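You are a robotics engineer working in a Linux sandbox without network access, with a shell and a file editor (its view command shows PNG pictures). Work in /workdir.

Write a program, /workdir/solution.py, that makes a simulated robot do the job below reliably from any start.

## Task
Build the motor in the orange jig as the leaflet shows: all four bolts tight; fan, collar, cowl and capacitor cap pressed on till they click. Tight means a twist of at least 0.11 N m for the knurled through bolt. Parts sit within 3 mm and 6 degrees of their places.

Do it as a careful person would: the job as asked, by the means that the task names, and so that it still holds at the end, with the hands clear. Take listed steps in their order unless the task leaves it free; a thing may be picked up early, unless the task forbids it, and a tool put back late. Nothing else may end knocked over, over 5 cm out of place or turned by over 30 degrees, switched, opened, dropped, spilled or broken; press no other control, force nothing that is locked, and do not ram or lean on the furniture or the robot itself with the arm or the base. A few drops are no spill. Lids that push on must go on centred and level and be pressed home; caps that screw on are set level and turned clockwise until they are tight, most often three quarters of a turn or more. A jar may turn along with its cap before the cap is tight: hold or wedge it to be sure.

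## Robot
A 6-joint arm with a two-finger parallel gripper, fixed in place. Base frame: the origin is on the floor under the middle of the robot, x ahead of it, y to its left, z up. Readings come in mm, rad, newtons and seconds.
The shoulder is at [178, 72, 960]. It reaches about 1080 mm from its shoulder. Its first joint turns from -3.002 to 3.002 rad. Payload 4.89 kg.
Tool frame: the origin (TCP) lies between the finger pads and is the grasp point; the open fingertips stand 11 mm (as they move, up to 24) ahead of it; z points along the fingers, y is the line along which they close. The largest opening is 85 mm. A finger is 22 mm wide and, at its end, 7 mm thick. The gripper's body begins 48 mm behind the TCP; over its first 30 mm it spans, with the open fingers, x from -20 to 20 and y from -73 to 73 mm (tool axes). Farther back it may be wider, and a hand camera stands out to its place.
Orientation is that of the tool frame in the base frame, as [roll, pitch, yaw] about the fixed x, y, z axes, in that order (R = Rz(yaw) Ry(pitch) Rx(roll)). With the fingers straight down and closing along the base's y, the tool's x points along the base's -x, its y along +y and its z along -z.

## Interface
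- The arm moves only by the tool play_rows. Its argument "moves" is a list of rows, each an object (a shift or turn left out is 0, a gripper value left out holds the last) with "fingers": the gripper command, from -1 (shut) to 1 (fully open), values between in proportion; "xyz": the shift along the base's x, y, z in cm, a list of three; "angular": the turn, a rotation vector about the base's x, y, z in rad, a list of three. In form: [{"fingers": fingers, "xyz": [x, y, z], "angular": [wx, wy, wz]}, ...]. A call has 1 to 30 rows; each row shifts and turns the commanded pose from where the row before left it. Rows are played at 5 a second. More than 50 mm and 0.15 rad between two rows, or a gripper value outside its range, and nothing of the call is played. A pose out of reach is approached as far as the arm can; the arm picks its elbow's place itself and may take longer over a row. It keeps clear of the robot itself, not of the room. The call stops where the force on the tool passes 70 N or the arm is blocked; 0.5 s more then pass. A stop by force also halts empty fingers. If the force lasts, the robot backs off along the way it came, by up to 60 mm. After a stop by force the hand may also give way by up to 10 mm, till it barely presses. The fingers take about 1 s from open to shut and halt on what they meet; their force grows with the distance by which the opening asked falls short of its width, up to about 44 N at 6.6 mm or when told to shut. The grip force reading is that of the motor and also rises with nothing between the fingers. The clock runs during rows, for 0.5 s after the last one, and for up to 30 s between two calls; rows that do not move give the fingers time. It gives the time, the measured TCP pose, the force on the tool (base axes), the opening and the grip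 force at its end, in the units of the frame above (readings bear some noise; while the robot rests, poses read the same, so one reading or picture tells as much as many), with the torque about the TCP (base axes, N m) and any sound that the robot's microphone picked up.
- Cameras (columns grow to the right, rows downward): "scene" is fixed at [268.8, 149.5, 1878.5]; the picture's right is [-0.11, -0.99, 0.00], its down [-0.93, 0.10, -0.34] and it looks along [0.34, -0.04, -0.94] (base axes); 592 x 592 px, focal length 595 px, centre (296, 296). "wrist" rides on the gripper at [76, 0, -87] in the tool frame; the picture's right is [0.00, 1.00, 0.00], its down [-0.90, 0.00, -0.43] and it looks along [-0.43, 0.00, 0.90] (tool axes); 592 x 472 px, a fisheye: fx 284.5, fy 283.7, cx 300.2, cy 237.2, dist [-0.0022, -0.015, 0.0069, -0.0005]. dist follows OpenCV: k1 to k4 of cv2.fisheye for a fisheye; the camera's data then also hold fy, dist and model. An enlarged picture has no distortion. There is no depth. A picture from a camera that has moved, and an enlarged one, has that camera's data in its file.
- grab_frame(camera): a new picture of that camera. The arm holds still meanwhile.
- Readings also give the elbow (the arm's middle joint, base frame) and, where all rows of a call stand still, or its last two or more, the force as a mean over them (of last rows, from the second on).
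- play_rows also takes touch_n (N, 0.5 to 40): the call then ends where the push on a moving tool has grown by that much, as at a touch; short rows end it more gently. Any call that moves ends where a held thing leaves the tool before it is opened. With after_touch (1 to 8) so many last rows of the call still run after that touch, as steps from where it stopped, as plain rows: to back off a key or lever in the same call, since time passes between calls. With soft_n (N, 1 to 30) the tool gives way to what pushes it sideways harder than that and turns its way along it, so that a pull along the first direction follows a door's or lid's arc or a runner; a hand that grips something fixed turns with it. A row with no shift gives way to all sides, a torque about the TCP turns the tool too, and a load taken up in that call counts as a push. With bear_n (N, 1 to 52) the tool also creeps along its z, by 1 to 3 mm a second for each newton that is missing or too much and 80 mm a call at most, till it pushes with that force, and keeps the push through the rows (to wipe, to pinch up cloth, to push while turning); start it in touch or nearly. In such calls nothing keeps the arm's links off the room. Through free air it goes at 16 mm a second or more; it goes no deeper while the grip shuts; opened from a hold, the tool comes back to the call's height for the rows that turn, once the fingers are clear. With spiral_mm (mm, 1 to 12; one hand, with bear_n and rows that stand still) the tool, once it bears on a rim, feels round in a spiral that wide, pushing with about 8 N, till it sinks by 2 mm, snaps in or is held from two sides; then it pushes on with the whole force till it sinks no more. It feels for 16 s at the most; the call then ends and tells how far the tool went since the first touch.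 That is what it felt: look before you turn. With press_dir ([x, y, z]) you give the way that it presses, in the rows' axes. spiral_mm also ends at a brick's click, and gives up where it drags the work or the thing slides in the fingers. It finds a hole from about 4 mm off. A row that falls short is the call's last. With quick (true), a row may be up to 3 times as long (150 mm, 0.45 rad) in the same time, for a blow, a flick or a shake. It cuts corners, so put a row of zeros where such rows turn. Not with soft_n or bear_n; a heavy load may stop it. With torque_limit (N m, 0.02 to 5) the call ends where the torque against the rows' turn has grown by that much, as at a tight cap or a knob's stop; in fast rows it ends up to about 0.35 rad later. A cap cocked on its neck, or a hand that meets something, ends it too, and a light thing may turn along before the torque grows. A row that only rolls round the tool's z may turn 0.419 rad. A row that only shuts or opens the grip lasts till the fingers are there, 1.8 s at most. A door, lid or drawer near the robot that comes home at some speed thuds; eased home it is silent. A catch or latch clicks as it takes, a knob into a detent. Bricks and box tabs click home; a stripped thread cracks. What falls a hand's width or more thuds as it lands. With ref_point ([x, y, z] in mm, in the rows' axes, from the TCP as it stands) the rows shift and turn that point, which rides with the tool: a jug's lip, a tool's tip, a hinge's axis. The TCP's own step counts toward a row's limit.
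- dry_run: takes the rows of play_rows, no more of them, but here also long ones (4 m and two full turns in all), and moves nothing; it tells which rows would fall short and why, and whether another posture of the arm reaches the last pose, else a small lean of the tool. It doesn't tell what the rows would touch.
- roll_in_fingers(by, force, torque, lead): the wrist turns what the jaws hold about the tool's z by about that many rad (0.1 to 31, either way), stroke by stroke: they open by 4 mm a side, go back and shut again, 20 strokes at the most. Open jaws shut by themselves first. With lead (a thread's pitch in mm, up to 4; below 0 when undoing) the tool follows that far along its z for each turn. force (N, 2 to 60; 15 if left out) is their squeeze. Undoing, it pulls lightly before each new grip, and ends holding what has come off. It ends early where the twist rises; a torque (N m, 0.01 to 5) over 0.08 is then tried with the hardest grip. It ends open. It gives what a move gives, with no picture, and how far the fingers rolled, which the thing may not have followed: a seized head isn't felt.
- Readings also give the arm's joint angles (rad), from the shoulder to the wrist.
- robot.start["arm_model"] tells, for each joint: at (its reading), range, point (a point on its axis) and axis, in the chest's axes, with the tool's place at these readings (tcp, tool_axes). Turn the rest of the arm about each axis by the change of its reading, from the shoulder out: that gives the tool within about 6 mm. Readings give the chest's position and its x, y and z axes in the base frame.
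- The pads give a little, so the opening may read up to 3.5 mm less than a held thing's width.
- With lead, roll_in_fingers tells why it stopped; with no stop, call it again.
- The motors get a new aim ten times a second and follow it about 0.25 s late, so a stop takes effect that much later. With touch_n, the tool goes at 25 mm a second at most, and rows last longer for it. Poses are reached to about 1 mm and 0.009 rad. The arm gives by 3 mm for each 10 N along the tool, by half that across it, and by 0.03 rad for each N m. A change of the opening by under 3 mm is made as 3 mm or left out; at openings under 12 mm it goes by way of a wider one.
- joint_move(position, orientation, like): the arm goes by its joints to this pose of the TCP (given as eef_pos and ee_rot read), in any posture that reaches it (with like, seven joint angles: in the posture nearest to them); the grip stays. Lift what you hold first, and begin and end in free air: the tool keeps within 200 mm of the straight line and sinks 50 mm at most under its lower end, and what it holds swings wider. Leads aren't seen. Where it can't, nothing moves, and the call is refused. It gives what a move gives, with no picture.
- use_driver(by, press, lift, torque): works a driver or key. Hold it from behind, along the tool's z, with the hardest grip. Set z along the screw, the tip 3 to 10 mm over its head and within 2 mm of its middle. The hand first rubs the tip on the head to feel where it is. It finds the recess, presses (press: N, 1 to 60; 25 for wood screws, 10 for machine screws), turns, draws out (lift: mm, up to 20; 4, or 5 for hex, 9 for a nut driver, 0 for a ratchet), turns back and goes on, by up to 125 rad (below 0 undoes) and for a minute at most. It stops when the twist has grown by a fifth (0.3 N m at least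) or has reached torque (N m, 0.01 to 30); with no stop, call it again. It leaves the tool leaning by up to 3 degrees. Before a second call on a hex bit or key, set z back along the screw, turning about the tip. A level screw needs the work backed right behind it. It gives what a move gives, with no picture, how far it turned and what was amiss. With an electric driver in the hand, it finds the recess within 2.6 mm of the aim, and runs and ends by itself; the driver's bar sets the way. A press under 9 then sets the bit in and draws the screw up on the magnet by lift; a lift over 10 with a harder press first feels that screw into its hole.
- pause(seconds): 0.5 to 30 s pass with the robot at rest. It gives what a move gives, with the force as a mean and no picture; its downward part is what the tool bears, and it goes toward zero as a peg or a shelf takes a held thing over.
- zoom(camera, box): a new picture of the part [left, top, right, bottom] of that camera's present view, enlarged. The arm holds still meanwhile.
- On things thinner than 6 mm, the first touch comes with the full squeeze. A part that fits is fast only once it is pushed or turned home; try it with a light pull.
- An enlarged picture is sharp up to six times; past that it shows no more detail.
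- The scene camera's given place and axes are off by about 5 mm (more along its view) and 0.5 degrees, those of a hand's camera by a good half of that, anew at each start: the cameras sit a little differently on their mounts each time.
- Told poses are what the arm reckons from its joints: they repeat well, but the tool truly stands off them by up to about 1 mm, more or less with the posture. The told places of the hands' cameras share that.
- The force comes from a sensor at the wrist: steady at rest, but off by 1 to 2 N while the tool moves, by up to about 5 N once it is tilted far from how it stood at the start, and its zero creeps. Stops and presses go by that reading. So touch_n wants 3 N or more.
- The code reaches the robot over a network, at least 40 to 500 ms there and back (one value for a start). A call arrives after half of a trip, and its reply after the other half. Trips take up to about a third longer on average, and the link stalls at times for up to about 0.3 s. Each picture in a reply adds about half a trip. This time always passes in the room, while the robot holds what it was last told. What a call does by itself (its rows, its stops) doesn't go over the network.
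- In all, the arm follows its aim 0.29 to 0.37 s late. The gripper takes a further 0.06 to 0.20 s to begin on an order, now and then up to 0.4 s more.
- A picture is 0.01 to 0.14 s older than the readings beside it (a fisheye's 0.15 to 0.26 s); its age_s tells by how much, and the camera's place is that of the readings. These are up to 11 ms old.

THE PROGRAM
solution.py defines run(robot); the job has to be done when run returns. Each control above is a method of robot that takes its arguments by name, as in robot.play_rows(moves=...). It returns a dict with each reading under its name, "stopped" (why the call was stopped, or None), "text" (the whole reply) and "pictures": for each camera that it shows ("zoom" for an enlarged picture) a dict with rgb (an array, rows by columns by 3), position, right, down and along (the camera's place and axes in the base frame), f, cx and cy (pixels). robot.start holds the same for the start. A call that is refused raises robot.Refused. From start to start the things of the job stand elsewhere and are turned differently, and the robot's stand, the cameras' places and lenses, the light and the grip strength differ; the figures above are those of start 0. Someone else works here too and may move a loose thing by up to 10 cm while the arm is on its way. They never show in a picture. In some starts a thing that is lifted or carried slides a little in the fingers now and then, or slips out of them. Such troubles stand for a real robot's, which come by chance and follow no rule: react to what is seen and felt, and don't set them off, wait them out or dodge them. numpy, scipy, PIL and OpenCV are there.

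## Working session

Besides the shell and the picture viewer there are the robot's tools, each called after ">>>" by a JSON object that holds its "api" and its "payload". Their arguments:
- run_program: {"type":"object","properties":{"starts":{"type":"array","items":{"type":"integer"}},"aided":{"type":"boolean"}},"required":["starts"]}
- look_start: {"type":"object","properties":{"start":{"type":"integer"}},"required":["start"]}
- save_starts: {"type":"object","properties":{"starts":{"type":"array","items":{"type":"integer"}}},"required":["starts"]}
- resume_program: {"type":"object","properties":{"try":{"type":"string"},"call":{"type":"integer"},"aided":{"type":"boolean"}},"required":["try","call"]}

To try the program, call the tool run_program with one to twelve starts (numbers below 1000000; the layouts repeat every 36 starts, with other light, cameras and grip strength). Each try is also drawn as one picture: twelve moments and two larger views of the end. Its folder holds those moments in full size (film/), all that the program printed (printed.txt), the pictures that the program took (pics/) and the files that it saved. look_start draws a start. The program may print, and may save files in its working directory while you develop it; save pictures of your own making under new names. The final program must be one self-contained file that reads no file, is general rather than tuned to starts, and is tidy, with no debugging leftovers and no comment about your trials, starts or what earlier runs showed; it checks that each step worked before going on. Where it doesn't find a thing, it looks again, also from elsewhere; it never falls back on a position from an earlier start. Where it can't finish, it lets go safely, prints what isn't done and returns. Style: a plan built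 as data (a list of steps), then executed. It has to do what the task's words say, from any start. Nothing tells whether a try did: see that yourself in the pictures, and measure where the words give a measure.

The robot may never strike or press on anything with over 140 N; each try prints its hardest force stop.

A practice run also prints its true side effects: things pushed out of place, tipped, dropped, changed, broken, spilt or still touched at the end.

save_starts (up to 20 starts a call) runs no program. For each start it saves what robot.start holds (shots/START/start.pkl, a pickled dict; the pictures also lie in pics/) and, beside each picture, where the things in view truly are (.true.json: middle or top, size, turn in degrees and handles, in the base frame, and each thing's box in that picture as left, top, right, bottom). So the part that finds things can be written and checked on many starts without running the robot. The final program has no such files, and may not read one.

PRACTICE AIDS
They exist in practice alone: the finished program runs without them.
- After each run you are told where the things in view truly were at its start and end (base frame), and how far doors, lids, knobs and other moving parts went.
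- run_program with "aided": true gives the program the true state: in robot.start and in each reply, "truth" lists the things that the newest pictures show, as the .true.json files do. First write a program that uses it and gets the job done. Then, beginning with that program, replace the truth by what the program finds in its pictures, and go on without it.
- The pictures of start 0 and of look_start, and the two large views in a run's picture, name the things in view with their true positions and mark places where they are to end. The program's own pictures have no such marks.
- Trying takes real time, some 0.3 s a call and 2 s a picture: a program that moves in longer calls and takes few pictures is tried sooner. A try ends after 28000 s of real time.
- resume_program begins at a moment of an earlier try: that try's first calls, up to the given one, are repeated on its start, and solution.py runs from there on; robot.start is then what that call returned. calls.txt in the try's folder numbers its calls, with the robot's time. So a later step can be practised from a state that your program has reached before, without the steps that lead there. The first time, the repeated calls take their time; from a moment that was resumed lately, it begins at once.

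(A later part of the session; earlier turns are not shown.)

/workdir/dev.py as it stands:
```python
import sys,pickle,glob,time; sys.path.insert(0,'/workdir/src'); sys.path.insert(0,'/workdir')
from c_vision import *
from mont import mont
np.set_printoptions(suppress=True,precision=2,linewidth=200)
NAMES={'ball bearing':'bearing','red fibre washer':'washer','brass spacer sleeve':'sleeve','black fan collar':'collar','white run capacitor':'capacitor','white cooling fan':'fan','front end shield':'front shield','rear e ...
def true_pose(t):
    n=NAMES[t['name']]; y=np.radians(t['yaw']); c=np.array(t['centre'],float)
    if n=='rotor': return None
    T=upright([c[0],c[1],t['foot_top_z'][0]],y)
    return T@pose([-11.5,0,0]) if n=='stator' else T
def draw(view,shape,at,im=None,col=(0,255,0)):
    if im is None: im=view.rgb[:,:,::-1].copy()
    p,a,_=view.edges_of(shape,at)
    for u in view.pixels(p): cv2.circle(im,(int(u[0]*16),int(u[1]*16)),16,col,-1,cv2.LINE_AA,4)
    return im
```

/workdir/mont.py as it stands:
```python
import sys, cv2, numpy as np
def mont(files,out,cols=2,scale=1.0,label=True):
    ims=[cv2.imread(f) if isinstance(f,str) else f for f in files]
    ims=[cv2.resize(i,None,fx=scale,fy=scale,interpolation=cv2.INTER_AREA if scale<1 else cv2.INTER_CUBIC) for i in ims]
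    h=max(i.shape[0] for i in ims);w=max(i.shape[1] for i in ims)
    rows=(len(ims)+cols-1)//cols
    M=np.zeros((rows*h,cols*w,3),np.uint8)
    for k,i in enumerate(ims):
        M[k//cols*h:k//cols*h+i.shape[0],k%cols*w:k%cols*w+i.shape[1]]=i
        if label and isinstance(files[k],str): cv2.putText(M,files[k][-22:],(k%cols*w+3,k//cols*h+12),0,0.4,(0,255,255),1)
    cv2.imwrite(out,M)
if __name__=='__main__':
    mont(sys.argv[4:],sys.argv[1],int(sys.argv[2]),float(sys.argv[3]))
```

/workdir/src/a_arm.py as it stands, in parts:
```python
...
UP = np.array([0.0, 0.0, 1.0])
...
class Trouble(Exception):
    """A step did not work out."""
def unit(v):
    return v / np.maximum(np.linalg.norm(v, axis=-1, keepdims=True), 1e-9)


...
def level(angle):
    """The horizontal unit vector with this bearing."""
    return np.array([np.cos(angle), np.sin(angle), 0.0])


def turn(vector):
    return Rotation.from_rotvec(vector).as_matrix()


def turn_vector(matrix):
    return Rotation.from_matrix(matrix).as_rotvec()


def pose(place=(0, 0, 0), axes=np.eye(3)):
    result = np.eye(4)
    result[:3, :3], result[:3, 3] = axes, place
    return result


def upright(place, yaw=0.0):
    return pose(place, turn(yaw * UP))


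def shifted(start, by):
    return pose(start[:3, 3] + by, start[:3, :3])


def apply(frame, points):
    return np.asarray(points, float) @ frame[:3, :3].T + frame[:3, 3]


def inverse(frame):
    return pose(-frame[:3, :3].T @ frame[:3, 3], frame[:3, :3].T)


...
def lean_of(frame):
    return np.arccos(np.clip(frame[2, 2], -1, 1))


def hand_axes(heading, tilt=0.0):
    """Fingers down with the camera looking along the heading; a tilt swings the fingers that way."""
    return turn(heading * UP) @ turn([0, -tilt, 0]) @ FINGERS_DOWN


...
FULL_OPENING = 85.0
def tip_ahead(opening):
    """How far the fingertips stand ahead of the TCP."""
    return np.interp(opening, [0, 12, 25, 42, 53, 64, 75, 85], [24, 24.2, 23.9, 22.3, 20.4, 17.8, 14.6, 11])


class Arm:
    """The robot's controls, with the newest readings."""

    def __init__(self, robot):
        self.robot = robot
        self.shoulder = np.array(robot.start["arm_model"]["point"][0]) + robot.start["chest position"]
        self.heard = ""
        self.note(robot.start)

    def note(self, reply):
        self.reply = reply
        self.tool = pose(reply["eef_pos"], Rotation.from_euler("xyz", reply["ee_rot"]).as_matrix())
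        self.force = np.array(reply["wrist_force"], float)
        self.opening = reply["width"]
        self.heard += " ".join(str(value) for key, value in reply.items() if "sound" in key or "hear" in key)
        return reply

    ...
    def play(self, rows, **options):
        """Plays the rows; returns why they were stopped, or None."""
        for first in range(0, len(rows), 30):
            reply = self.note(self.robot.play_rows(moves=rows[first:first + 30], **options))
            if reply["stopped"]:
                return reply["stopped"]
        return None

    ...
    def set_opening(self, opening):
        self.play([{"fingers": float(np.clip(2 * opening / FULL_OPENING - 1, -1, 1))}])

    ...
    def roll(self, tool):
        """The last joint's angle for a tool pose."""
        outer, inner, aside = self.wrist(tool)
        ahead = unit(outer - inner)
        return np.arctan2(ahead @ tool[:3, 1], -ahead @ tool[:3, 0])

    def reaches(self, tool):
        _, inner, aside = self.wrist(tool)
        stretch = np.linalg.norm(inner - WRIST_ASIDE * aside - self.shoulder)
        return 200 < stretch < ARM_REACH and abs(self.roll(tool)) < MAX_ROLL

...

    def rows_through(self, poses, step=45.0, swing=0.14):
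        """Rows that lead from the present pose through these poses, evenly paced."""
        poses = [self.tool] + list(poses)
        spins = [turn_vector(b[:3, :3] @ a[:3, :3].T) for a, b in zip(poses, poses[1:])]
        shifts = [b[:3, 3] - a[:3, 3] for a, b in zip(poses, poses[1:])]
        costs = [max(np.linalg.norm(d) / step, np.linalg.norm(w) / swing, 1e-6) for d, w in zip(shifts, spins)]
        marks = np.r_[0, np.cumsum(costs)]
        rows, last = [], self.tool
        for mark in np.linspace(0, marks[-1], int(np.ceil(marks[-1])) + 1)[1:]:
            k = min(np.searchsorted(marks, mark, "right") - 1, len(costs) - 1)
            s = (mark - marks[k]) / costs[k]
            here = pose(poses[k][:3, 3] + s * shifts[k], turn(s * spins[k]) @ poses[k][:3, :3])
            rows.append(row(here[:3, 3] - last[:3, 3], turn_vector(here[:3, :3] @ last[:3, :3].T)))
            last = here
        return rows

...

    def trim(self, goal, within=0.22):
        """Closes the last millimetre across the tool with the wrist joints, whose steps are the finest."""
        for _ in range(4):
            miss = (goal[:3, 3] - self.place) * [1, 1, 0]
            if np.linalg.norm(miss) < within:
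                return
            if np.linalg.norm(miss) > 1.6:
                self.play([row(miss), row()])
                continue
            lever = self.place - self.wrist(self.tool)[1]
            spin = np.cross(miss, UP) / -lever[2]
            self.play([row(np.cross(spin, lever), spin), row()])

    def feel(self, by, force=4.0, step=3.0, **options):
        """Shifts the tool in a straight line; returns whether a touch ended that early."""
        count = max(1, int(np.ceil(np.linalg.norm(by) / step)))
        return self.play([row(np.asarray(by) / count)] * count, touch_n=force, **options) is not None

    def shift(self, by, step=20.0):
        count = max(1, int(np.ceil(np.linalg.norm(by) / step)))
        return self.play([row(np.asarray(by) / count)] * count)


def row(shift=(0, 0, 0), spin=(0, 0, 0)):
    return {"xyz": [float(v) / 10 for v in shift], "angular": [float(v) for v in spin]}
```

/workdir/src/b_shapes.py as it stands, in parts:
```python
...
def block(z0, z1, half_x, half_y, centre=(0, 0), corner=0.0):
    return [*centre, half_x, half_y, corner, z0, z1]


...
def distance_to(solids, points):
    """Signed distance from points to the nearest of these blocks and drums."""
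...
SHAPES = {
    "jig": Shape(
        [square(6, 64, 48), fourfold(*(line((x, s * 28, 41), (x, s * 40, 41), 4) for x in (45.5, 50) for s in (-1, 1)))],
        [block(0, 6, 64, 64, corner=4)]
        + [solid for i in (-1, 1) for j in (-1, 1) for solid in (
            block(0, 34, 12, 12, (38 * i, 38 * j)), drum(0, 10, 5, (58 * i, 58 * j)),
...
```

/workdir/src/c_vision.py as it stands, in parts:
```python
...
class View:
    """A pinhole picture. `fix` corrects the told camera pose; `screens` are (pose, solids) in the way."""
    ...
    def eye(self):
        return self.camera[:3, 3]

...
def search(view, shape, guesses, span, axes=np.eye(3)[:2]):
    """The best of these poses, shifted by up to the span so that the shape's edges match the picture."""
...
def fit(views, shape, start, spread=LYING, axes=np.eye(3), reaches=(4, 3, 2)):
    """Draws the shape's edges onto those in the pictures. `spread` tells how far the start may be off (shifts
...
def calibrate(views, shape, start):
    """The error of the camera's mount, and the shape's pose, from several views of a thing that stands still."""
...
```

```bash
cd /workdir; cat > src/d_bench.py <<'E'
from c_vision import *  # dev

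# ---------------------------------------------------------------- the bench and the room on it


class Thing:
    def __init__(self, kind, at, loose=True):
        self.kind, self.at, self.loose = kind, at, loose

    @property
    def shape(self):
        return SHAPES[self.kind]

    @property
    def middle(self):
        return apply(self.at, [0, 0, self.shape.height / 2])

    @property
    def lying(self):
        return lean_of(self.at) > 0.8


def hand_balls(opening, tip):
    """Balls (x, y, z, radius in the tool frame) that cover the gripper and its camera."""
    half = opening / 2
    outline = np.array([(13, -49, 18), (half, tip - 38, 18), (half, tip - 37, 11), (half, tip, 11), (half + 7, tip, 11),
                        (half + 14, tip - 6, 11), (half + 14, tip - 28, 11), (half + 31, tip - 42, 14),
                        (half + 31, tip - 56, 14), (63 + opening / 10, -63 - opening / 4, 14)])
    finger = np.vstack([np.linspace(a, b, int(np.linalg.norm((b - a)[:2]) / 5) + 1, endpoint=False)
                        for a, b in zip(outline, outline[1:])])
    balls = [(across * wide, side * y, z, 0) for y, z, wide in finger for side in (-1, 1) for across in (-1, 0, 1)]
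    balls += [(0, y, z, 20) for y in (-36, -18, 0, 18, 36) for z in (-69, -90)]
    balls += [(x, y, -98, 16) for x in (-36, 58, 83) for y in (-24, -8, 8, 24)]
    return np.array(balls + [(0, 0, z, 42) for z in range(-125, -230, -25)] + [(0, 0, -WRIST_BACK, 70)], float)


def finger_solids(opening):
    """What hides things from the hand's camera (tool frame)."""
    tip = tip_ahead(opening)
    return [solid for side in (-1, 1) for solid in (
        block(tip - 38, tip + 0.5, 12, 4.5, (0, side * (opening / 2 + 3.5))),
        block(tip - 45, tip - 3, 12, 8, (0, side * (opening / 2 + 8))),
        block(tip - 60, tip - 35, 15, 16, (0, side * (opening / 2 + 16))))]


def carried(balls, frames):
    """These balls at each of the frames."""
    frames = np.asarray(frames)
    centres = balls[:, :3] @ np.swapaxes(frames[:, :3, :3], 1, 2) + frames[:, None, :3, 3]
    return np.concatenate([centres, np.broadcast_to(balls[:, 3:], centres.shape[:2] + (1,))], -1)


class Bench:
    """What is known to stand on the table."""

    def __init__(self, table):
        self.table, self.things = table, []

    def add(self, kind, at, loose=True):
        self.things.append(Thing(kind, at, loose))
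        return self.things[-1]

    def one(self, kind):
        return next(thing for thing in self.things if thing.kind == kind)

    def others(self, *left_out):
        return [thing for thing in self.things if thing not in left_out]

    def screens(self, *left_out):
        return [(thing.at, thing.shape.solids) for thing in self.others(*left_out)]

    @staticmethod
    def room(balls, things, enough):
        """For each set of balls, the least gap to these things."""
        gaps = np.full(balls.shape[:-1], float(enough))
        for thing in things:
            local, radii = apply(inverse(thing.at), balls[..., :3]), balls[..., 3]
            near = ((np.hypot(local[..., 0], local[..., 1]) < thing.shape.radius + radii + enough)
                    & (local[..., 2] < thing.shape.height + radii + enough))
            if near.any():
                gaps[near] = np.minimum(gaps[near], distance_to(thing.shape.solids, local[near]) - radii[near])
        return gaps.min(-1)

    def headroom(self, balls):
        return (balls[..., 2] - balls[..., 3]).min(-1) - self.table


# ---------------------------------------------------------------- grasps

# Over a part's end: the width gripped, and how high above its foot the fingertips come.
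END_GRIPS = {"front shield": (40, 9.8), "bearing": (30, 3), "stator": (84, 40), "rotor": (7.8, 133),
             "sleeve": (16, 8), "washer": (24, -2.5), "rear shield": (40, 10), "bolt": (14.8, 82),
             "fan": (20, 12.5), "collar": (17, 2), "cowl": (36, 40), "capacitor": (25, 36), "cap": (27, 3)}
# Across a part that lies: the width, the place along its axis, and how far the fingers pass the axis.
SIDE_GRIPS = {"rotor": [(40.6, 70, 14), (9.6, 104, 9), (9.6, 34, 9)], "capacitor": [(25, 38, 10.5)],
              "bolt": [(14.8, 87, 5.5)], "sleeve": [(16, 11, 6)]}


class Grasp:
    """A way to hold a part: `hand` is the tool's pose in the part's frame."""

    def __init__(self, azimuth, pitch, width, height, beyond=None):
        axes, tip = hand_axes(0, pitch), tip_ahead(width)
        corners = np.array([[-11, 0, tip], [11, 0, tip]]) @ axes.T
        if beyond is None:
            crossing = axes @ [7 * np.clip(pitch / 0.5, -1, 1), 0, tip]
            place = [-crossing[0], 0, height - corners[:, 2].min()]
        else:
            side = np.sign(pitch)
            crossing = axes @ [-11 * side * np.clip(2 - abs(pitch) / (np.pi / 4), -1, 1), 0, tip]
            place = [side * (beyond - (side * corners[:, 0]).max()), 0, height - crossing[2]]
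        self.hand = upright([0, 0, 0], azimuth) @ pose(place, axes)
        self.width, self.pitch = width, pitch
        self.opening = min(width + 9, FULL_OPENING)

    @property
    def balls(self):
        return hand_balls(self.opening, tip_ahead(self.width))


def backed(tool, by):
    """The tool drawn back along its own axis."""
    return shifted(tool, -by * tool[:3, 2])


def tilt_of(tool):
    return np.arccos(np.clip(-tool[2, 2], -1, 1))
E
cat > src/e_eye.py <<'E'
from d_bench import *  # dev

# ---------------------------------------------------------------- the hand's camera


class Eye:
    """Takes enlarged pictures with the wrist camera."""

    def __init__(self, arm):
        self.arm = arm
        picture = arm.robot.start["pictures"]["wrist"]
        self.mount = inverse(arm.tool) @ View(picture).told
        self.f, self.centre = picture["f"], np.array([picture["cx"], picture["cy"]])
        self.size = np.array(picture["rgb"].shape[1::-1])
        self.fix = np.eye(4)

    def look(self, point, radius, screens=()):
        """A picture of what lies within the radius of this point."""
        x, y, z = apply(inverse(self.arm.tool @ self.mount @ self.fix), point)
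        middle = self.centre + self.f * np.arctan2(np.hypot(x, y), z) * unit(np.array([x, y]))
        half = np.clip(self.f * np.arctan(radius / np.linalg.norm([x, y, z])), 50, self.size[1] / 2 - 1)
        middle = np.clip(middle, half, self.size - half)
        reply = self.arm.robot.zoom(camera="wrist", box=[int(v) for v in (*(middle - half), *(middle + half))])
        fingers = (self.arm.tool, finger_solids(self.arm.opening))
        return View(reply["pictures"]["zoom"], self.fix, [fingers, *screens])

    def viewpoint(self, point, distance, heading, slant=0.35, tilt=0.0):
        """The tool pose from which the camera sees the point at this distance, heading and slant."""
        axes = hand_axes(heading, tilt)
        camera = point - distance * (np.sin(slant) * level(heading) - np.cos(slant) * UP)
        return pose(camera - axes @ self.mount[:3, 3], axes)
E
cat > devrun.py <<'E'
"""dev harness: counts calls, keeps overlays, pickles the job between steps"""
import os,pickle,time,sys
from dev import *
class Counted:
    def __init__(self,robot,n=0): self.r=robot; self.n=n; self.start=robot.start; self.verbose=False
    def __getattr__(self,name):
        f=getattr(self.r,name)
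        if not callable(f) or isinstance(f,type): return f
        def call(**k):
            self.n+=1; out=f(**k)
            if self.verbose and name not in('zoom','grab_frame'): print('   #%d %s %s'%(self.n,name,{a:b for a,b in k.items() if a!='moves'}),np.round(out['eef_pos'],1),'F',out['wrist_force'],'w',out['width'],'|',out['stopped'])
            return out
        return call
def save(job,tag):
    r=job.arm.robot; job.arm.robot=None
    pickle.dump((job,r.n),open(f'job_{tag}.pkl','wb')); job.arm.robot=r; print(f'== saved {tag} at call {r.n}, clock {job.arm.reply["clock"]}')
def load(robot,path):
    job,n=pickle.load(open(path,'rb')); job.arm.robot=Counted(robot,n); job.arm.note(robot.start); return job
def overlay(name,view,*pairs):
    im=view.rgb[:,:,::-1].copy()
    for (sh,at),c in zip(pairs,[(0,255,0),(255,0,255),(0,255,255)]*3): draw(view,sh,at,im,c)
    cv2.imwrite(f'o_{name}.jpg',im,[1,88])
E
sed -i 's/^from c_vision import \*/from e_eye import */' dev.py; python3 -c "
from dev import *
print(len(hand_balls(40,22)))
for p in (0,.3,.55,-.55): g=Grasp(0,p,17,2); print(g.hand[:3,3], apply(g.hand,[[-11,0,24.1],[11,0,24.1]]).ravel())
for p in (.785,-.785,1.57,2.36): g=Grasp(0,p,40.6,70,14); print(g.hand[:3,3], apply(g.hand,[[-11,0,22.4],[11,0,22.4]]).ravel())
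"; cat runs/007_start0/calls.txt | head -20
```

```text
280
[ 0.    0.   26.08] [ 11.     0.     1.98 -11.     0.     1.98]
[-3.11  0.   28.26] [14.53  0.    8.49 -6.49  0.    1.99]
[-6.62  0.   28.28] [15.35  0.   13.49 -3.4   0.    1.99]
[ 6.62  0.   28.28] [  3.4    0.     1.99 -15.35   0.    13.49]
[-9.64  0.   78.09] [13.98  0.   70.02 -1.58  0.   54.47]
[ 9.64  0.   78.09] [  1.58   0.    54.47 -13.98   0.    70.02]
[-8.44  0.   70.01] [13.97  0.   80.99 13.95  0.   58.99]
[-9.61  0.   61.83] [-1.64  0.   85.47 13.98  0.   69.98]
1 2.2 s play_rows
2 5.9 s play_rows
3 6.7 s play_rows
4 7.8 s pause
5 7.8 s zoom
6 9.3 s play_rows
7 10.4 s pause
8 10.4 s zoom
9 11.7 s play_rows
10 12.8 s pause
11 12.8 s zoom
12 14.1 s play_rows
13 15.2 s pause
14 15.2 s zoom
15 18.3 s play_rows
16 19.4 s pause
17 19.4 s zoom
18 21.5 s play_rows
19 22.6 s pause
20 22.6 s zoom
```

```bash
cd /workdir; cat > src/f_hands.py <<'E'
from e_eye import *  # dev

# ---------------------------------------------------------------- handling


class Lost(Trouble):
    """A part is not where it was believed to be."""


class Hands:
    """Finds, takes, carries and sets down the things on the bench."""

    def __init__(self, robot):
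        self.arm = Arm(robot)
        self.eye = Eye(self.arm)
        self.bench = None
        self.held, self.in_hand = None, None

    # -- moving

    def within_reach(self, tool):
        inward = -unit((tool[:3, 3] - self.arm.shoulder) * [1, 1, 0])
        return next((near for near in (shifted(tool, d * inward) for d in range(0, 300, 4)) if self.arm.reaches(near)), tool)

    def travel(self, goal, opening=None):
        """Up, across and down to the goal, as low as leaves a safe gap."""
        arm = self.arm
        widest = max(arm.opening, opening or 0)
        balls = hand_balls(widest, tip_ahead(min(arm.opening, opening or FULL_OPENING)))
        if self.held:
            hull = apply(self.in_hand, self.held.shape.hull())
            balls = np.vstack([balls, np.c_[hull, np.zeros(len(hull))]])
        way = arm.way(goal, max(12, int(np.linalg.norm(goal[:3, 3] - arm.place) / 20)))
        best, route = -np.inf, None
        for height in max(arm.place[2], goal[2, 3]) + np.arange(0, 330, 20):
            across = [self.within_reach(shifted(step, (height - step[2, 3]) * UP)) for step in way]
            swept = carried(balls, across)
            gap = min(self.bench.room(swept, self.bench.others(self.held), 20).min(), self.bench.headroom(swept).min())
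            if gap > best + 1:
                best, route = gap, across
            if gap >= 20:
                break
        if best < 5:
            raise Trouble("there is no free way for the arm")
        arm.follow([route[:1], route[1:], [goal]], opening=opening)

    # -- looking

    def look_at(self, thing, margin):
        reach = max(thing.shape.radius, thing.shape.height / 2)
        return self.eye.look(thing.middle, reach + margin, self.bench.screens(thing, self.held))

    def locate(self, thing, span):
        """Measures afresh where a resting thing is; tells whether it was found within the span."""
        view, shape = self.look_at(thing, span + 6), thing.shape
        if thing.lying:
            spread, axes = (1.5, 5, 5, 0.1, 0.05, 1e-4), thing.at[:3, :3]
        else:
            spread, axes = (5, 5, 0.4, 0.002, 0.002, 0.1 if shape.period else 1e-4), np.eye(3)
        at, share = fit([view], shape, search(view, shape, [thing.at], span), spread, axes)
        self.seen("locate", view, thing, at, share)  # dev
        if share > 0.45:
            thing.at = at
        return share > 0.45

    def check_hold(self):
        """Measures afresh how the part sits in the fingers."""
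        thing, tool = self.held, self.arm.tool
        thing.at = tool @ self.in_hand
        view = self.look_at(thing, 10)
        guess = search(view, thing.shape, [thing.at], 3, tool[:3, [0, 1]].T)
        at, share = fit([view], thing.shape, guess, (2, 2, 0.7, 0.01, 0.03, 0.03), tool[:3, :3])
        self.seen("hold", view, thing, at, share)  # dev
        if share > 0.4:
            thing.at, self.in_hand = at, inverse(tool) @ at

    # -- choosing a grasp

    def grasps(self, thing, pitch):
        if thing.kind == "stator":
            azimuths = [0, np.pi]
        else:
            azimuths = np.arange(24) * np.pi / 12
        if thing.lying:
            return [Grasp(a, pitch, *grip) for grip in SIDE_GRIPS.get(thing.kind, ()) for a in azimuths] if abs(pitch) > 0.5 else []
        return [Grasp(a, pitch, *END_GRIPS[thing.kind]) for a in azimuths] if abs(pitch) < 0.8 else []

    def merit(self, thing, grasp, places, others):
        """How good the grasp is with the part at each of these places; below zero if it won't do."""
        merits = np.full(len(places), -1.0)
        tools = [at @ grasp.hand for at in places]
        usable = [k for k, tool in enumerate(tools) if tilt_of(tool) < 1.2 and self.arm.reaches(shifted(tool, 15 * UP))]
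        for k in usable:
            balls = carried(grasp.balls, [backed(tools[k], back) for back in (0, 15, 40)])
            gap = self.bench.room(balls, others, 7).min()
            if gap > 0.7 and self.bench.headroom(balls).min() > 1.2:
                merits[k] = gap + 6 - 3 * tilt_of(tools[k]) - 0.6 * abs(self.arm.roll(tools[k]))
        return merits

    def choose_grasp(self, thing, seats, pitches):
        """The best grasp that leaves room both where the part is and at one of the seats."""
        others, best = self.bench.others(thing), (0, None, None)
        for pitch in pitches:
            options = [(self.merit(thing, grasp, [thing.at], others)[0], grasp) for grasp in self.grasps(thing, pitch)]
            for here, grasp in sorted(options, key=lambda option: -option[0])[:8]:
                if here > 0:
                    there = self.merit(thing, grasp, seats, others)
                    if there.max() > 0 and here + there.max() > best[0]:
                        best = here + there.max(), grasp, seats[there.argmax()]
            if best[0] > 17:
                break
        return best[1:]

    # -- taking and putting

    def standoff(self, thing, grasp, tool):
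        """How far back along its axis the tool is clear of the part."""
        top = apply(thing.at, thing.shape.hull())[:, 2].max()
        lowest = carried(grasp.balls, [tool])[0, :, 2].min()
        return (top - lowest + 8) / -tool[2, 2]

    def take(self, thing, grasp, lift):
        arm = self.arm
        back = self.standoff(thing, grasp, thing.at @ grasp.hand)
        self.travel(self.within_reach(backed(thing.at @ grasp.hand, back + 45)), grasp.opening)
        if not self.locate(thing, 12):
            raise Lost(f"the {thing.kind} has moved")
        arm.move(backed(thing.at @ grasp.hand, back), step=25)
        if not self.locate(thing, 3):
            raise Lost(f"the {thing.kind} has moved")
        tool = thing.at @ grasp.hand
        arm.trim(backed(tool, back))
        if arm.feel(tool[:3, 3] - arm.place, 6, 5):
            arm.shift(-back * tool[:3, 2])
            raise Lost(f"the fingers met something at the {thing.kind}")
        arm.set_opening(0)
        if abs(arm.opening - grasp.width + 1) > 3.5:
            arm.set_opening(grasp.opening)
            arm.shift(-back * tool[:3, 2])
            raise Lost(f"the fingers missed the {thing.kind}")
        self.held, self.in_hand = thing, shifted(inverse(arm.tool) @ thing.at, 0)
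        arm.follow([[self.within_reach(shifted(arm.tool, lift * UP))]], step=15)
        self.check_hold()

    def over(self, seat, height):
        """The tool pose that holds the part this high over its seat."""
        return shifted(seat, height * UP) @ inverse(self.in_hand)

    def above(self, seat):
        """How high the held part is over its seat."""
        return (self.arm.tool @ self.in_hand)[2, 3] - seat[2, 3]

    def let_go(self, opening, back):
        self.arm.set_opening(opening)
        self.held.at, self.held = self.arm.tool @ self.in_hand, None
        self.arm.follow([[backed(self.arm.tool, back)]], step=15)
E
python3 - <<'E'
p='/workdir/src/a_arm.py'; s=open(p).read()
old=s[s.index('    def rows_through('):s.index('    def trim(')]
new='''    @staticmethod
    def rows_through(poses, step, swing):
        """Rows that lead through these poses, evenly paced."""
        spins = [turn_vector(b[:3, :3] @ a[:3, :3].T) for a, b in zip(poses, poses[1:])]
        shifts = [b[:3, 3] - a[:3, 3] for a, b in zip(poses, poses[1:])]
        costs = [max(np.linalg.norm(d) / step, np.linalg.norm(w) / swing, 1e-6) for d, w in zip(shifts, spins)]
        marks = np.r_[0, np.cumsum(costs)]
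        rows, last = [], poses[0]
        for mark in np.linspace(0, marks[-1], int(np.ceil(marks[-1])) + 1)[1:]:
            k = min(np.searchsorted(marks, mark, "right") - 1, len(costs) - 1)
            s = (mark - marks[k]) / costs[k]
            here = pose(poses[k][:3, 3] + s * shifts[k], turn(s * spins[k]) @ poses[k][:3, :3])
            rows.append(row(here[:3, 3] - last[:3, 3], turn_vector(here[:3, :3] @ last[:3, :3].T)))
            last = here
        return rows

    def follow(self, legs, step=40.0, swing=0.14, opening=None):
        """Moves through free air along each list of poses, and comes to rest after each."""
        rows, last = [], self.tool
        for leg in legs:
            rows += self.rows_through([last, *leg], step, swing) + [row()]
            last = leg[-1]
        if opening is not None:
            rows[0]["fingers"] = finger_command(opening)
        stopped = self.play(rows)
        if stopped:
            raise Trouble("the arm was stopped on its way: " + stopped)

    def move(self, goal, **pace):
        self.follow([self.way(goal, 12)[1:]], **pace)

'''
s=s.replace(old,new)
s=s.replace('''        self.play([{"fingers": float(np.clip(2 * opening / FULL_OPENING - 1, -1, 1))}])''','''        self.play([{"fingers": finger_command(opening)}])''')
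s=s.replace('''class Arm:
''','''def finger_command(opening):
    return float(np.clip(2 * opening / FULL_OPENING - 1, -1, 1))


class Arm:
''')
open(p,'w').write(s)
E
sed -i 's/^from e_eye import \*/from f_hands import */' dev.py
cat >> devrun.py <<'E'
def seen(self,what,view,thing,at,share):
    n=self.arm.robot.n; d=inverse(self.arm.tool)@at
    print(f'   #{n} {what} {thing.kind}: moved',at[:3,3]-thing.at[:3,3],np.degrees(turn_vector(at[:3,:3]@thing.at[:3,:3].T)),'share %.2f'%share,'in tool',d[:3,3],'z %.1f'%(at[2,3]-self.bench.table))
    overlay(f'{n:03d}_{what}_{thing.kind.replace(" ","_")}',view,(thing.shape,at))
Hands.seen=seen
E
cat > solution.py <<'E'
import sys; sys.path.insert(0,'/workdir')
from devrun import *
def run(robot):
    robot=Counted(robot); h=Hands(robot); a=h.arm; e=h.eye
    J=upright([620.4,68.9,740]); h.bench=b=Bench(740); b.add('jig',J,False)
    for t in robot.start['truth']:
        T=true_pose(t)
        if T is not None: b.add(NAMES[t['name']],T,'bolt' not in t['name'])
    b.add('cap',upright([630.7,-61.3,740])); b.add('rack',upright([710.4,-92.9,740],-QUARTER),False); b.add('stand',upright([521.9,-301,740],np.radians(15)),False)
    ry=np.radians(-98); b.add('rotor',pose(np.array([881.3,-272.8,760.3])-78.7*level(ry),turn(ry*UP)@turn([0,np.pi/2,0])))
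    b.add('leaflet',upright([850,140,740]),False)
    V=[]
    for hd,slant,tilt in [(0,.3,0),(1.5,.3,0),(-1.5,.3,0),(0,.75,.45),(0,-.15,-.45),(0,-.05,0),(1,.7,.4)]:
        P=apply(J,[0,0,20]); h.travel(e.viewpoint(P,260,hd,slant,tilt)); V.append(e.look(P,100))
    e.fix,J,q=calibrate(V,SHAPES['jig'],J); print(e.fix[:3,3],np.degrees(turn_vector(e.fix[:3,:3])),J[:3,3],q)
    dz=J[2,3]-740; b.table=J[2,3]
    for t in b.things: t.at=shifted(t.at,dz*UP)
    b.one('jig').at=J
    save(h,'cal'); robot.verbose=True
    t=b.one('front shield'); seats=[J@upright([0,0,34],k*QUARTER) for k in range(4)]
    g,seat=h.choose_grasp(t,seats,[0,.25,.5]); h.take(t,g,25)
    h.travel(h.over(seat,25)); h.check_hold(); a.move(h.over(seat,10),step=10); a.trim(h.over(seat,10))
    print('touch',a.feel(-13*UP,6,2),h.above(seat),a.reply['text'])
    h.let_go(g.opening,50); h.locate(t,3); print('seat',t.at[:3,3]-seat[:3,3]); t.loose=False
    save(h,'front')
    t=min((x for x in b.things if x.kind=='bearing'),key=lambda x:x.at[0,3]); seats=[b.one('front shield').at@upright([0,0,13+2.5],k*np.pi/12) for k in range(24)]
    b.one('front shield').shape.solids[1,6]=18
    g,seat=h.choose_grasp(t,[shifted(s,UP) for s in seats],[0,.25,.5]); h.take(t,g,25); seat=shifted(seat,-3.5*UP)
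    h.travel(h.over(seat,25)); h.check_hold(); a.move(h.over(seat,9),step=10); a.trim(h.over(seat,9))
    print('touch',a.feel(-10*UP,5,2),h.above(seat),a.reply['text'])
    h.let_go(g.opening,50); t.at=seat.copy(); h.locate(t,3); print('seat',t.at[:3,3]-seat[:3,3]); t.loose=False
    save(h,'bearing')
    t=b.one('stator'); seats=[b.one('front shield').at@upright([0,0,8],k*QUARTER) for k in range(4)]; seats=[max(seats,key=lambda s:-s[1,0])]
    g,seat=h.choose_grasp(t,seats,[0,.25,.5]); h.take(t,g,25)
    h.travel(h.over(seat,35)); h.check_hold(); a.move(h.over(seat,17),step=10); a.trim(h.over(seat,17))
    print('touch',a.feel(-20*UP,8,2),h.above(seat),a.reply['text'])
    h.let_go(g.opening,60); h.locate(t,3); print('seat',t.at[:3,3]-seat[:3,3]); t.loose=False
    save(h,'stator')
E
```

```text
(no output)
```

>>> {"api": "run_program", "payload": {"starts": [0], "aided": true}}

```text
start 0: the program crashed; ended at 100 s after 70 calls; force stops 0; side effects: none; picture: runs/009_start0/film.png
truly, at the start (base frame, mm): front end shield middle [555.0, 239.0, 749.0], turned -123.0 degrees; ball bearing middle [782.0, 107.0, 744.0], turned 163.0 degrees; teal motor stator middle [742.0, 222.0, 777.0], turned 80.0 degrees; motor rotor middle [881.0, -272.0, 760.0], turned -8.0 degrees; brass spacer sleeve middle [782.0, -226.0, 749.0], turned -174.0 degrees; ball bearing middle [599.0, -10.0, 744.0], turned 15.0 degrees; red fibre washer middle [521.0, -300.0, 755.0], turned -75.0 degrees; rear end shield middle [556.0, 500.0, 750.0], turned -27.0 degrees; white run capacitor middle [635.0, -345.0, 767.0], turned -75.0 degrees; knurled through bolt middle [710.0, -146.0, 790.0], turned -90.0 degrees; knurled through bolt middle [710.0,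 -178.0, 790.0], turned -90.0 degrees; knurled through bolt middle [710.0, -210.0, 790.0], turned -90.0 degrees; knurled through bolt middle [710.0, -242.0, 790.0], turned -90.0 degrees; white cooling fan middle [556.0, -172.0, 751.0], turned 92.0 degrees; black fan collar middle [702.0, -5.0, 744.0], turned 35.0 degrees; teal fan cowl middle [712.0, 501.0, 769.0], turned -25.0 degrees
truly, at the end (base frame, mm): front end shield middle [620.0, 70.0, 783.0], turned -180.0 degrees; ball bearing middle [782.0, 107.0, 744.0], turned 163.0 degrees; teal motor stator middle [742.0, 222.0, 777.0], turned 80.0 degrees; motor rotor middle [881.0, -272.0, 760.0], turned -8.0 degrees; brass spacer sleeve middle [782.0, -226.0, 749.0], turned -174.0 degrees; ball bearing middle [620.0, 70.0, 791.0], turned 105.0 degrees; red fibre washer middle [521.0, -300.0, 755.0], turned -75.0 degrees; rear end shield middle [556.0, 500.0, 750.0], turned -27.0 degrees; white run capacitor middle [635.0, -345.0, 767.0], turned -75.0 degrees; knurled through bolt middle [710.0, -146.0, 790.0], turned -90.0 degrees; knurled through bolt middle [710.0, -178.0, 790.0], turned -90.0 degrees; knurled through bolt middle [710.0, -210.0, 790.0], turned -90.0 degrees; knurled through bolt middle [710.0, -242.0, 790.0], turned -90.0 degrees; white cooling fan middle [556.0, -172.0, 751.0], turned 92.0 degrees; black fan collar middle [702.0, -5.0, 744.0], turned 35.0 degrees; teal fan cowl middle [712.0, 501.0, 769.0], turned -25.0 degrees
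 28.8 | None
   #56 play_rows {} [620.2  70.6 824.5] F [0.4, -0.3, 0.4] w 28.8 | None
   #57 play_rows {'touch_n': 5} [620.1  70.7 815.9] F [0.0, -0.2, 1.7] w 28.8 | None
touch False 0.43659080119823557 clock: 84.0
eef_pos: [620.1, 70.7, 815.9]
ee_rot: [-3.14, 0.002, -3.14]
wrist_force: [0.0, -0.2, 1.7]
wrist_torque: [0.09, 0.04, 0.01]
width: 28.8
grasp_force: 43.4
joint angles: [-0.113, 0.44, 0.0, 1.953, 2.395, 1.573, -0.117]
elbow: [241.0, -13.8, 1345.1]
joints allow a turn about the tool's z of: [3.142, -2.793]
chest position: [0.1, 0.0, 960.1]
chest axes: [[1.0, 0.0, 0.0], [0.0, 1.0, 0.0], [0.0, 0.0, 1.0]]
   #58 play_rows {} [620.1  70.6 814.7] F [0.3, -0.3, 0.6] w 38.8 | None
   #59 play_rows {} [620.6  70.8 865. ] F [-0.3, -0.2, -0.1] w 38.8 | None
   #60 locate bearing: moved [-0.18  0.06 -0.3 ] [-0.01 -0.    0.  ] share 1.00 in tool [ 0.84 -1.31 77.04] z 46.9
seat [-0.18  0.06 -0.3 ]
== saved bearing at call 60, clock 86.8
   #61 play_rows {} [739.2 210.3 879.4] F [0.1, -1.4, 0.2] w 85.3 | None
   #62 locate stator: moved [ 0.45 -0.45 -0.13] [-0.03  0.01 -0.31] share 0.96 in tool [ -0.15  -1.74 138.44] z -0.1
   #63 play_rows {} [740.2 210.2 834.2] F [0.4, -1.0, 0.2] w 85.3 | None
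   #64 locate stator: moved [0.04 0.1  0.31] [ 0.01  0.   -0.  ] share 0.96 in tool [-0.18  0.07 92.94] z 0.2
   #65 play_rows {} [741.3 210.2 834.1] F [0.0, -1.4, -0.1] w 85.3 | None
   #66 play_rows {} [740.2 210.4 834.1] F [0.0, -1.4, 0.4] w 85.3 | None
   #67 play_rows {} [740.2 210.4 834. ] F [0.0, -1.2, 0.1] w 85.3 | None
   #68 play_rows {} [740.2 210.4 834.1] F [0.0, -1.1, 0.5] w 85.3 | None
   #69 play_rows {'touch_n': 6} [740.4 210.1 818.1] F [0.0, -0.5, 0.3] w 85.3 | stopped in row 6: the force on the tool changed by as much as was asked; the commanded pose now lies on the row's line, as far along as the tool got
   #70 play_rows {} [740.5 210.8 860.2] F [-1.2, -0.5, 0.6] w 85.3 | None
Traceback (most recent call last):
  File "solution.py", line 34, in run
    g,seat=h.choose_grasp(t,seats,[0,.25,.5]); h.take(t,g,25)
                                               ~~~~~~^^^^^^^^
  File "/workdir/src/f_hands.py", line 135, in take
    raise Lost(f"the fingers met something at the {thing.kind}")
f_hands.Lost: the fingers met something at the stator
```

```bash
cd /workdir; head -60 runs/009_start0/printed.txt | cut -c1-220; python3 mont.py /tmp/a.png 4 0.7 runs/009_start0/o_*{hold,locate_stator,034,060}*.jpg
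```

```text
[0.45 0.44 4.05] [ 0.34  0.32 -0.07] [620.19  68.8  741.08] 0.9853333333333333
== saved cal at call 14, clock 27.6
   #15 play_rows {} [554.4 239.7 829.8] F [0.5, -0.2, 0.3] w 49.1 | None
   #16 locate front shield: moved [ 0.47 -1.24  0.08] [-0.02 -0.    0.3 ] share 0.94 in tool [ 0.2  -2.36 88.64] z 0.1
   #17 play_rows {} [555.3 237.7 786.3] F [-0.6, -0.8, 0.7] w 49.1 | None
   #18 locate front shield: moved [0.03 0.2  0.08] [-0.02 -0.    0.  ] share 0.97 in tool [-0.11  0.06 45.06] z 0.2
   #19 play_rows {} [555.3 237.7 786.4] F [-0.3, -0.9, 0.6] w 49.1 | None
   #20 play_rows {} [556.3 238.5 786.4] F [-0.4, -0.9, 0.5] w 49.1 | None
   #21 play_rows {} [555.3 237.4 786.3] F [-0.2, -0.9, 0.1] w 49.1 | None
   #22 play_rows {} [555.3 238.5 786.2] F [-0.3, -1.4, 0.1] w 49.1 | None
   #23 play_rows {'touch_n': 6} [555.3 237.4 773.7] F [0.4, 0.1, 0.7] w 49.1 | None
   #24 play_rows {} [555.7 237.6 773.8] F [0.1, -0.4, 0.5] w 40.0 | None
   #25 play_rows {} [555.7 237.9 798.4] F [0.4, -0.7, -1.6] w 40.0 | None
   #26 hold front shield: moved [ 0.51 -1.56  0.06] [-0.06  0.05  0.07] share 0.96 in tool [ 0.34 -1.27 32.49] z 24.8
   #27 play_rows {} [620.7  69.2 832.5] F [0.2, -0.5, -1.5] w 40.0 | None
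   #28 hold front shield: moved [ 1.71 -0.37  0.31] [-0.09 -0.04  0.07] share 0.93 in tool [-1.33 -0.73 32.19] z 59.2
   #29 play_rows {} [620.4  70.3 817.1] F [0.0, -0.6, -1.0] w 40.0 | None
   #30 play_rows {} [618.8  69.6 816.7] F [-0.4, -0.6, -0.8] w 40.0 | None
   #31 play_rows {} [618.9  70.8 817.2] F [-0.4, -0.6, -1.4] w 40.0 | None
   #32 play_rows {} [619.8  69.5 817.6] F [0.2, -1.0, -1.7] w 40.0 | None
   #33 play_rows {} [618.9  70.6 817.3] F [0.1, -0.8, -1.3] w 40.0 | None
   #34 play_rows {'touch_n': 6} [619.4  70.7 807.8] F [-0.8, -1.1, 0.8] w 40.0 | stopped in row 7: the force on the tool changed by as much as was asked; the commanded pose now lies on the row's line, as far along as the
touch True 0.5206351632895121 clock: 55.2
eef_pos: [619.4, 70.7, 807.8]
ee_rot: [3.14, -0.002, 2.613]
wrist_force: [-0.8, -1.1, 0.8]
wrist_torque: [0.19, -0.1, 0.0]
width: 40.0
grasp_force: 42.3
joint angles: [-0.115, 0.454, 0.0, 1.957, 2.41, 1.567, 0.414]
elbow: [246.1, -14.8, 1341.9]
joints allow a turn about the tool's z of: [2.618, -3.316]
chest position: [0.1, 0.0, 960.1]
chest axes: [[1.0, 0.0, 0.0], [0.0, 1.0, 0.0], [0.0, 0.0, 1.0]]
stopped in row 7: the force on the tool changed by as much as was asked; the commanded pose now lies on the row's line, as far along as the tool got
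   #35 play_rows {} [619.4  70.7 807.8] F [0.0, -0.9, 0.7] w 49.1 | None
   #36 play_rows {} [618.8  70.2 858.1] F [0.3, -0.3, 0.4] w 49.1 | None
   #37 locate front shield: moved [-0.11 -0.18 -0.34] [-0.02 -0.05 -0.12] share 0.94 in tool [-1.69 -0.29 82.84] z 34.2
seat [-0.16  0.49  0.18]
== saved front at call 37, clock 57.9
   #38 play_rows {} [599.2  -9.6 826. ] F [-0.1, -0.7, 0.2] w 39.2 | None
   #39 locate bearing: moved [ 0.8  -0.63  0.21] [-0.01  0.   -0.  ] share 1.00 in tool [-1.29  0.29 84.7 ] z 0.2
   #40 play_rows {} [599.4 -10.8 781.9] F [0.2, 0.1, 0.5] w 39.2 | None
   #41 locate bearing: moved [-0.18  0.04  0.04] [-0.02 -0.    0.  ] share 1.00 in tool [ 0.41  0.37 40.56] z 0.3
   #42 play_rows {} [599.4 -10.8 782. ] F [0.4, -0.1, 0.8] w 39.2 | None
   #43 play_rows {} [600.5 -11.1 781.8] F [0.3, 0.5, 0.8] w 39.2 | None
   #44 play_rows {} [599.1  -9.5 782. ] F [-0.1, -0.4, 1.0] w 39.2 | None
   #45 play_rows {} [600.1 -11.3 782. ] F [0.3, -0.9, 0.4] w 39.2 | None
   #46 play_rows {'touch_n': 6} [599.4 -10.1 768.3] F [0.6, -0.6, 1.1] w 39.2 | None
   #47 play_rows {} [599.4 -10.2 768.4] F [0.8, -0.9, 1.1] w 28.8 | None
   #48 play_rows {} [599.   -9.8 793.1] F [0.3, 0.0, -0.1] w 28.8 | None
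   #49 hold bearing: moved [ 0.39 -0.26  0.05] [-0.2   0.08  0.  ] share 0.98 in tool [-0.52  0.7  27.01] z 25.0
   #50 play_rows {} [619.6  67.9 839.6] F [-0.3, -0.5, 0.4] w 28.8 | None
   #51 hold bearing: moved [-0.8  -2.17 -0.18] [-0.11  0.2   0.  ] share 0.99 in tool [ 0.27 -1.47 27.2 ] z 71.3
   #52 play_rows {} [620.3  70.5 824.8] F [-0.2, -0.8, 0.2] w 28.8 | None
   #53 play_rows {} [620.2  70.5 824.8] F [0.0, -0.5, 0.3] w 28.8 | None
   #54 play_rows {} [620.2  70.5 824.8] F [-0.1, -0.8, 0.4] w 28.8 | None
   #55 play_rows {} [620.4  71.8 824.9] F [0.3, -1.0, 0.1] w 28.8 | None
   #56 play_rows {} [620.2  70.6 824.5] F [0.4, -0.3, 0.4] w 28.8 | None
   #57 play_rows {'touch_n': 5} [620.1  70.7 815.9] F [0.0, -0.2, 1.7] w 28.8 | None[ WARN:0@0.013] global loadsave.cpp:275 findDecoder imread_('runs/009_start0/o_*034*.jpg'): can't open/read file: check file path/integrity
Traceback (most recent call last):
  File "/workdir/mont.py", line 13, in <module>
    mont(sys.argv[4:],sys.argv[1],int(sys.argv[2]),float(sys.argv[3]))
    ~~~~^^^^^^^^^^^^^^^^^^^^^^^^^^^^^^^^^^^^^^^^^^^^^^^^^^^^^^^^^^^^^^
  File "/workdir/mont.py", line 4, in mont
    ims=[cv2.resize(i,None,fx=scale,fy=scale,interpolation=cv2.INTER_AREA if scale<1 else cv2.INTER_CUBIC) for i in ims]
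         ~~~~~~~~~~^^^^^^^^^^^^^^^^^^^^^^^^^^^^^^^^^^^^^^^^^^^^^^^^^^^^^^^^^^^^^^^^^^^^^^^^^^^^^^^^^^^^^^^
cv2.error: OpenCV(4.12.0) /io/opencv/modules/imgproc/src/resize.cpp:4208: error: (-215:Assertion failed) !ssize.empty() in function 'resize'
```

View /tmp/a.png

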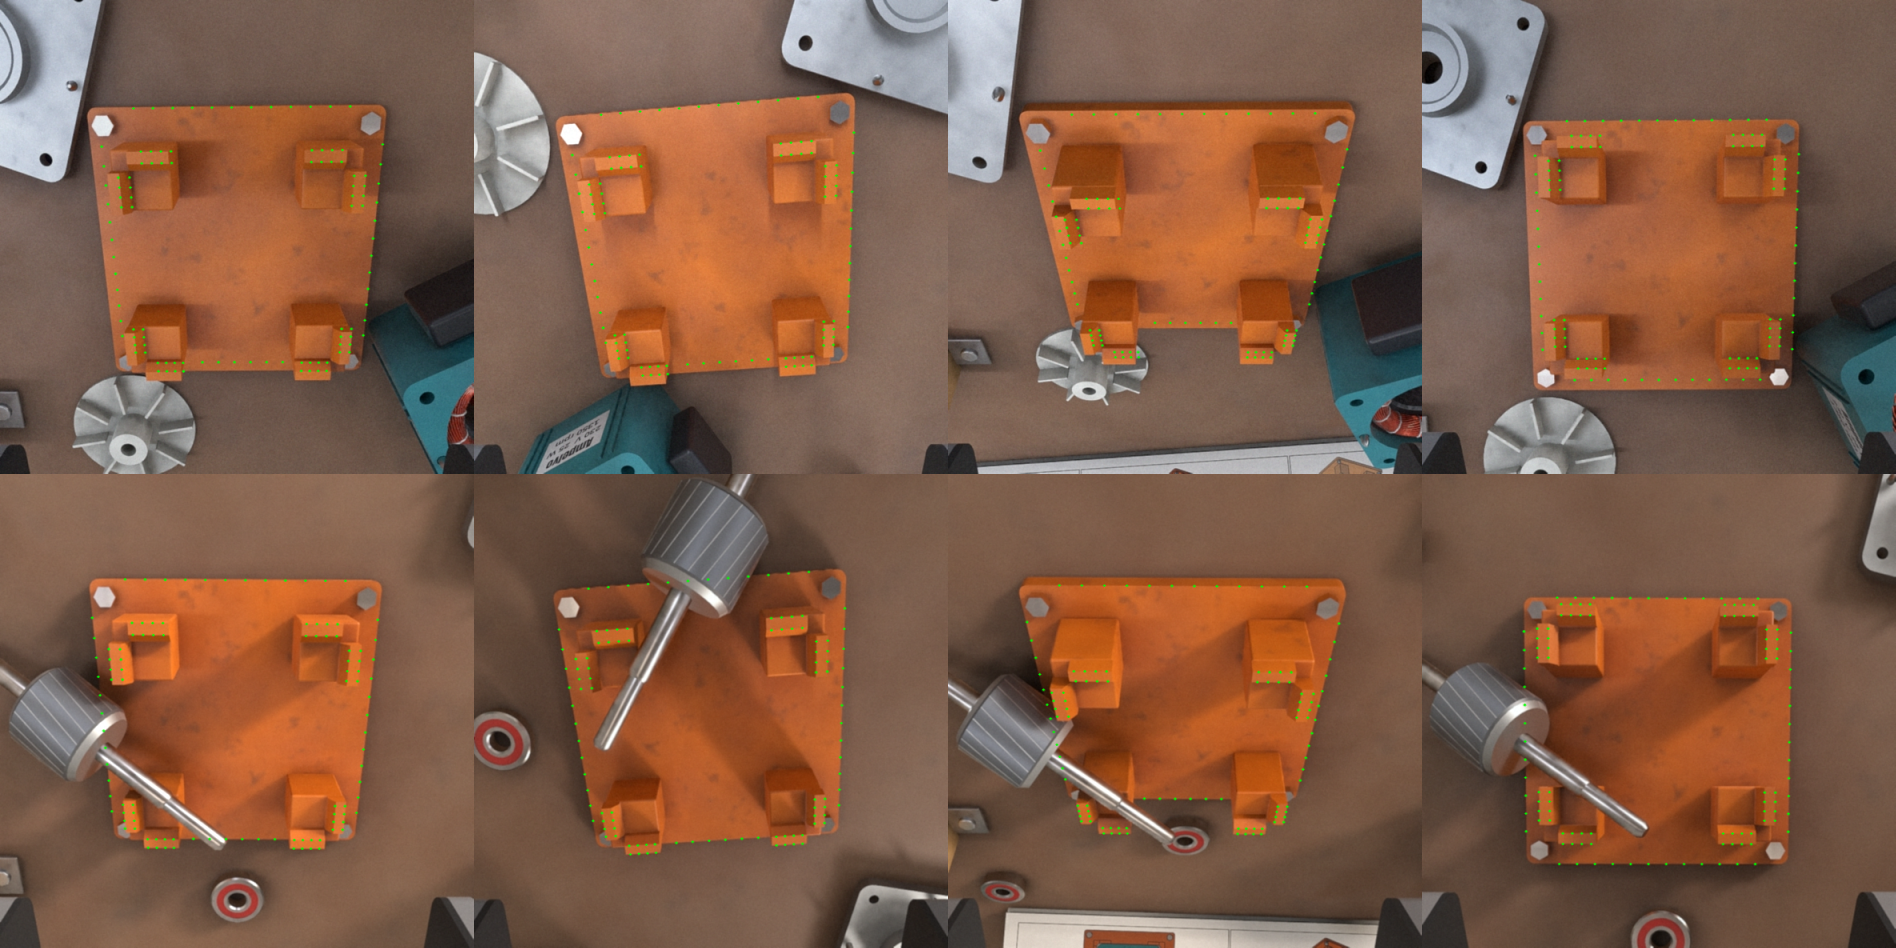

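```bash
cd /workdir; ls runs/009_start0/pics | head -50 | tr '\n' ' '; cat runs/009_start0/pics/*26*.json; python3 mont.py /tmp/a.png 3 0.9 runs/009_start0/o_*{hold,locate_stator}*.jpg
```

```text
000_scene.json 000_scene.png 000_wrist.json 000_wrist.png 002_zoom.json 002_zoom.png 005_zoom.json 005_zoom.png 008_zoom.json 008_zoom.png 010_zoom.json 010_zoom.png 013_zoom.json 013_zoom.png 015_zoom.json 015_zoom.png 018_zoom.json 018_zoom.png 021_zoom.json 021_zoom.png 023_zoom.json 023_zoom.png 033_zoom.json 033_zoom.png 035_zoom.json 035_zoom.png 046_zoom.json 046_zoom.png 049_zoom.json 049_zoom.png 051_zoom.json 051_zoom.png 060_zoom.json 060_zoom.png 063_zoom.json 063_zoom.png 073_zoom.json 073_zoom.png 076_zoom.json 076_zoom.png 078_zoom.json 078_zoom.png cat: 'runs/009_start0/pics/*26*.json': No such file or directory
```

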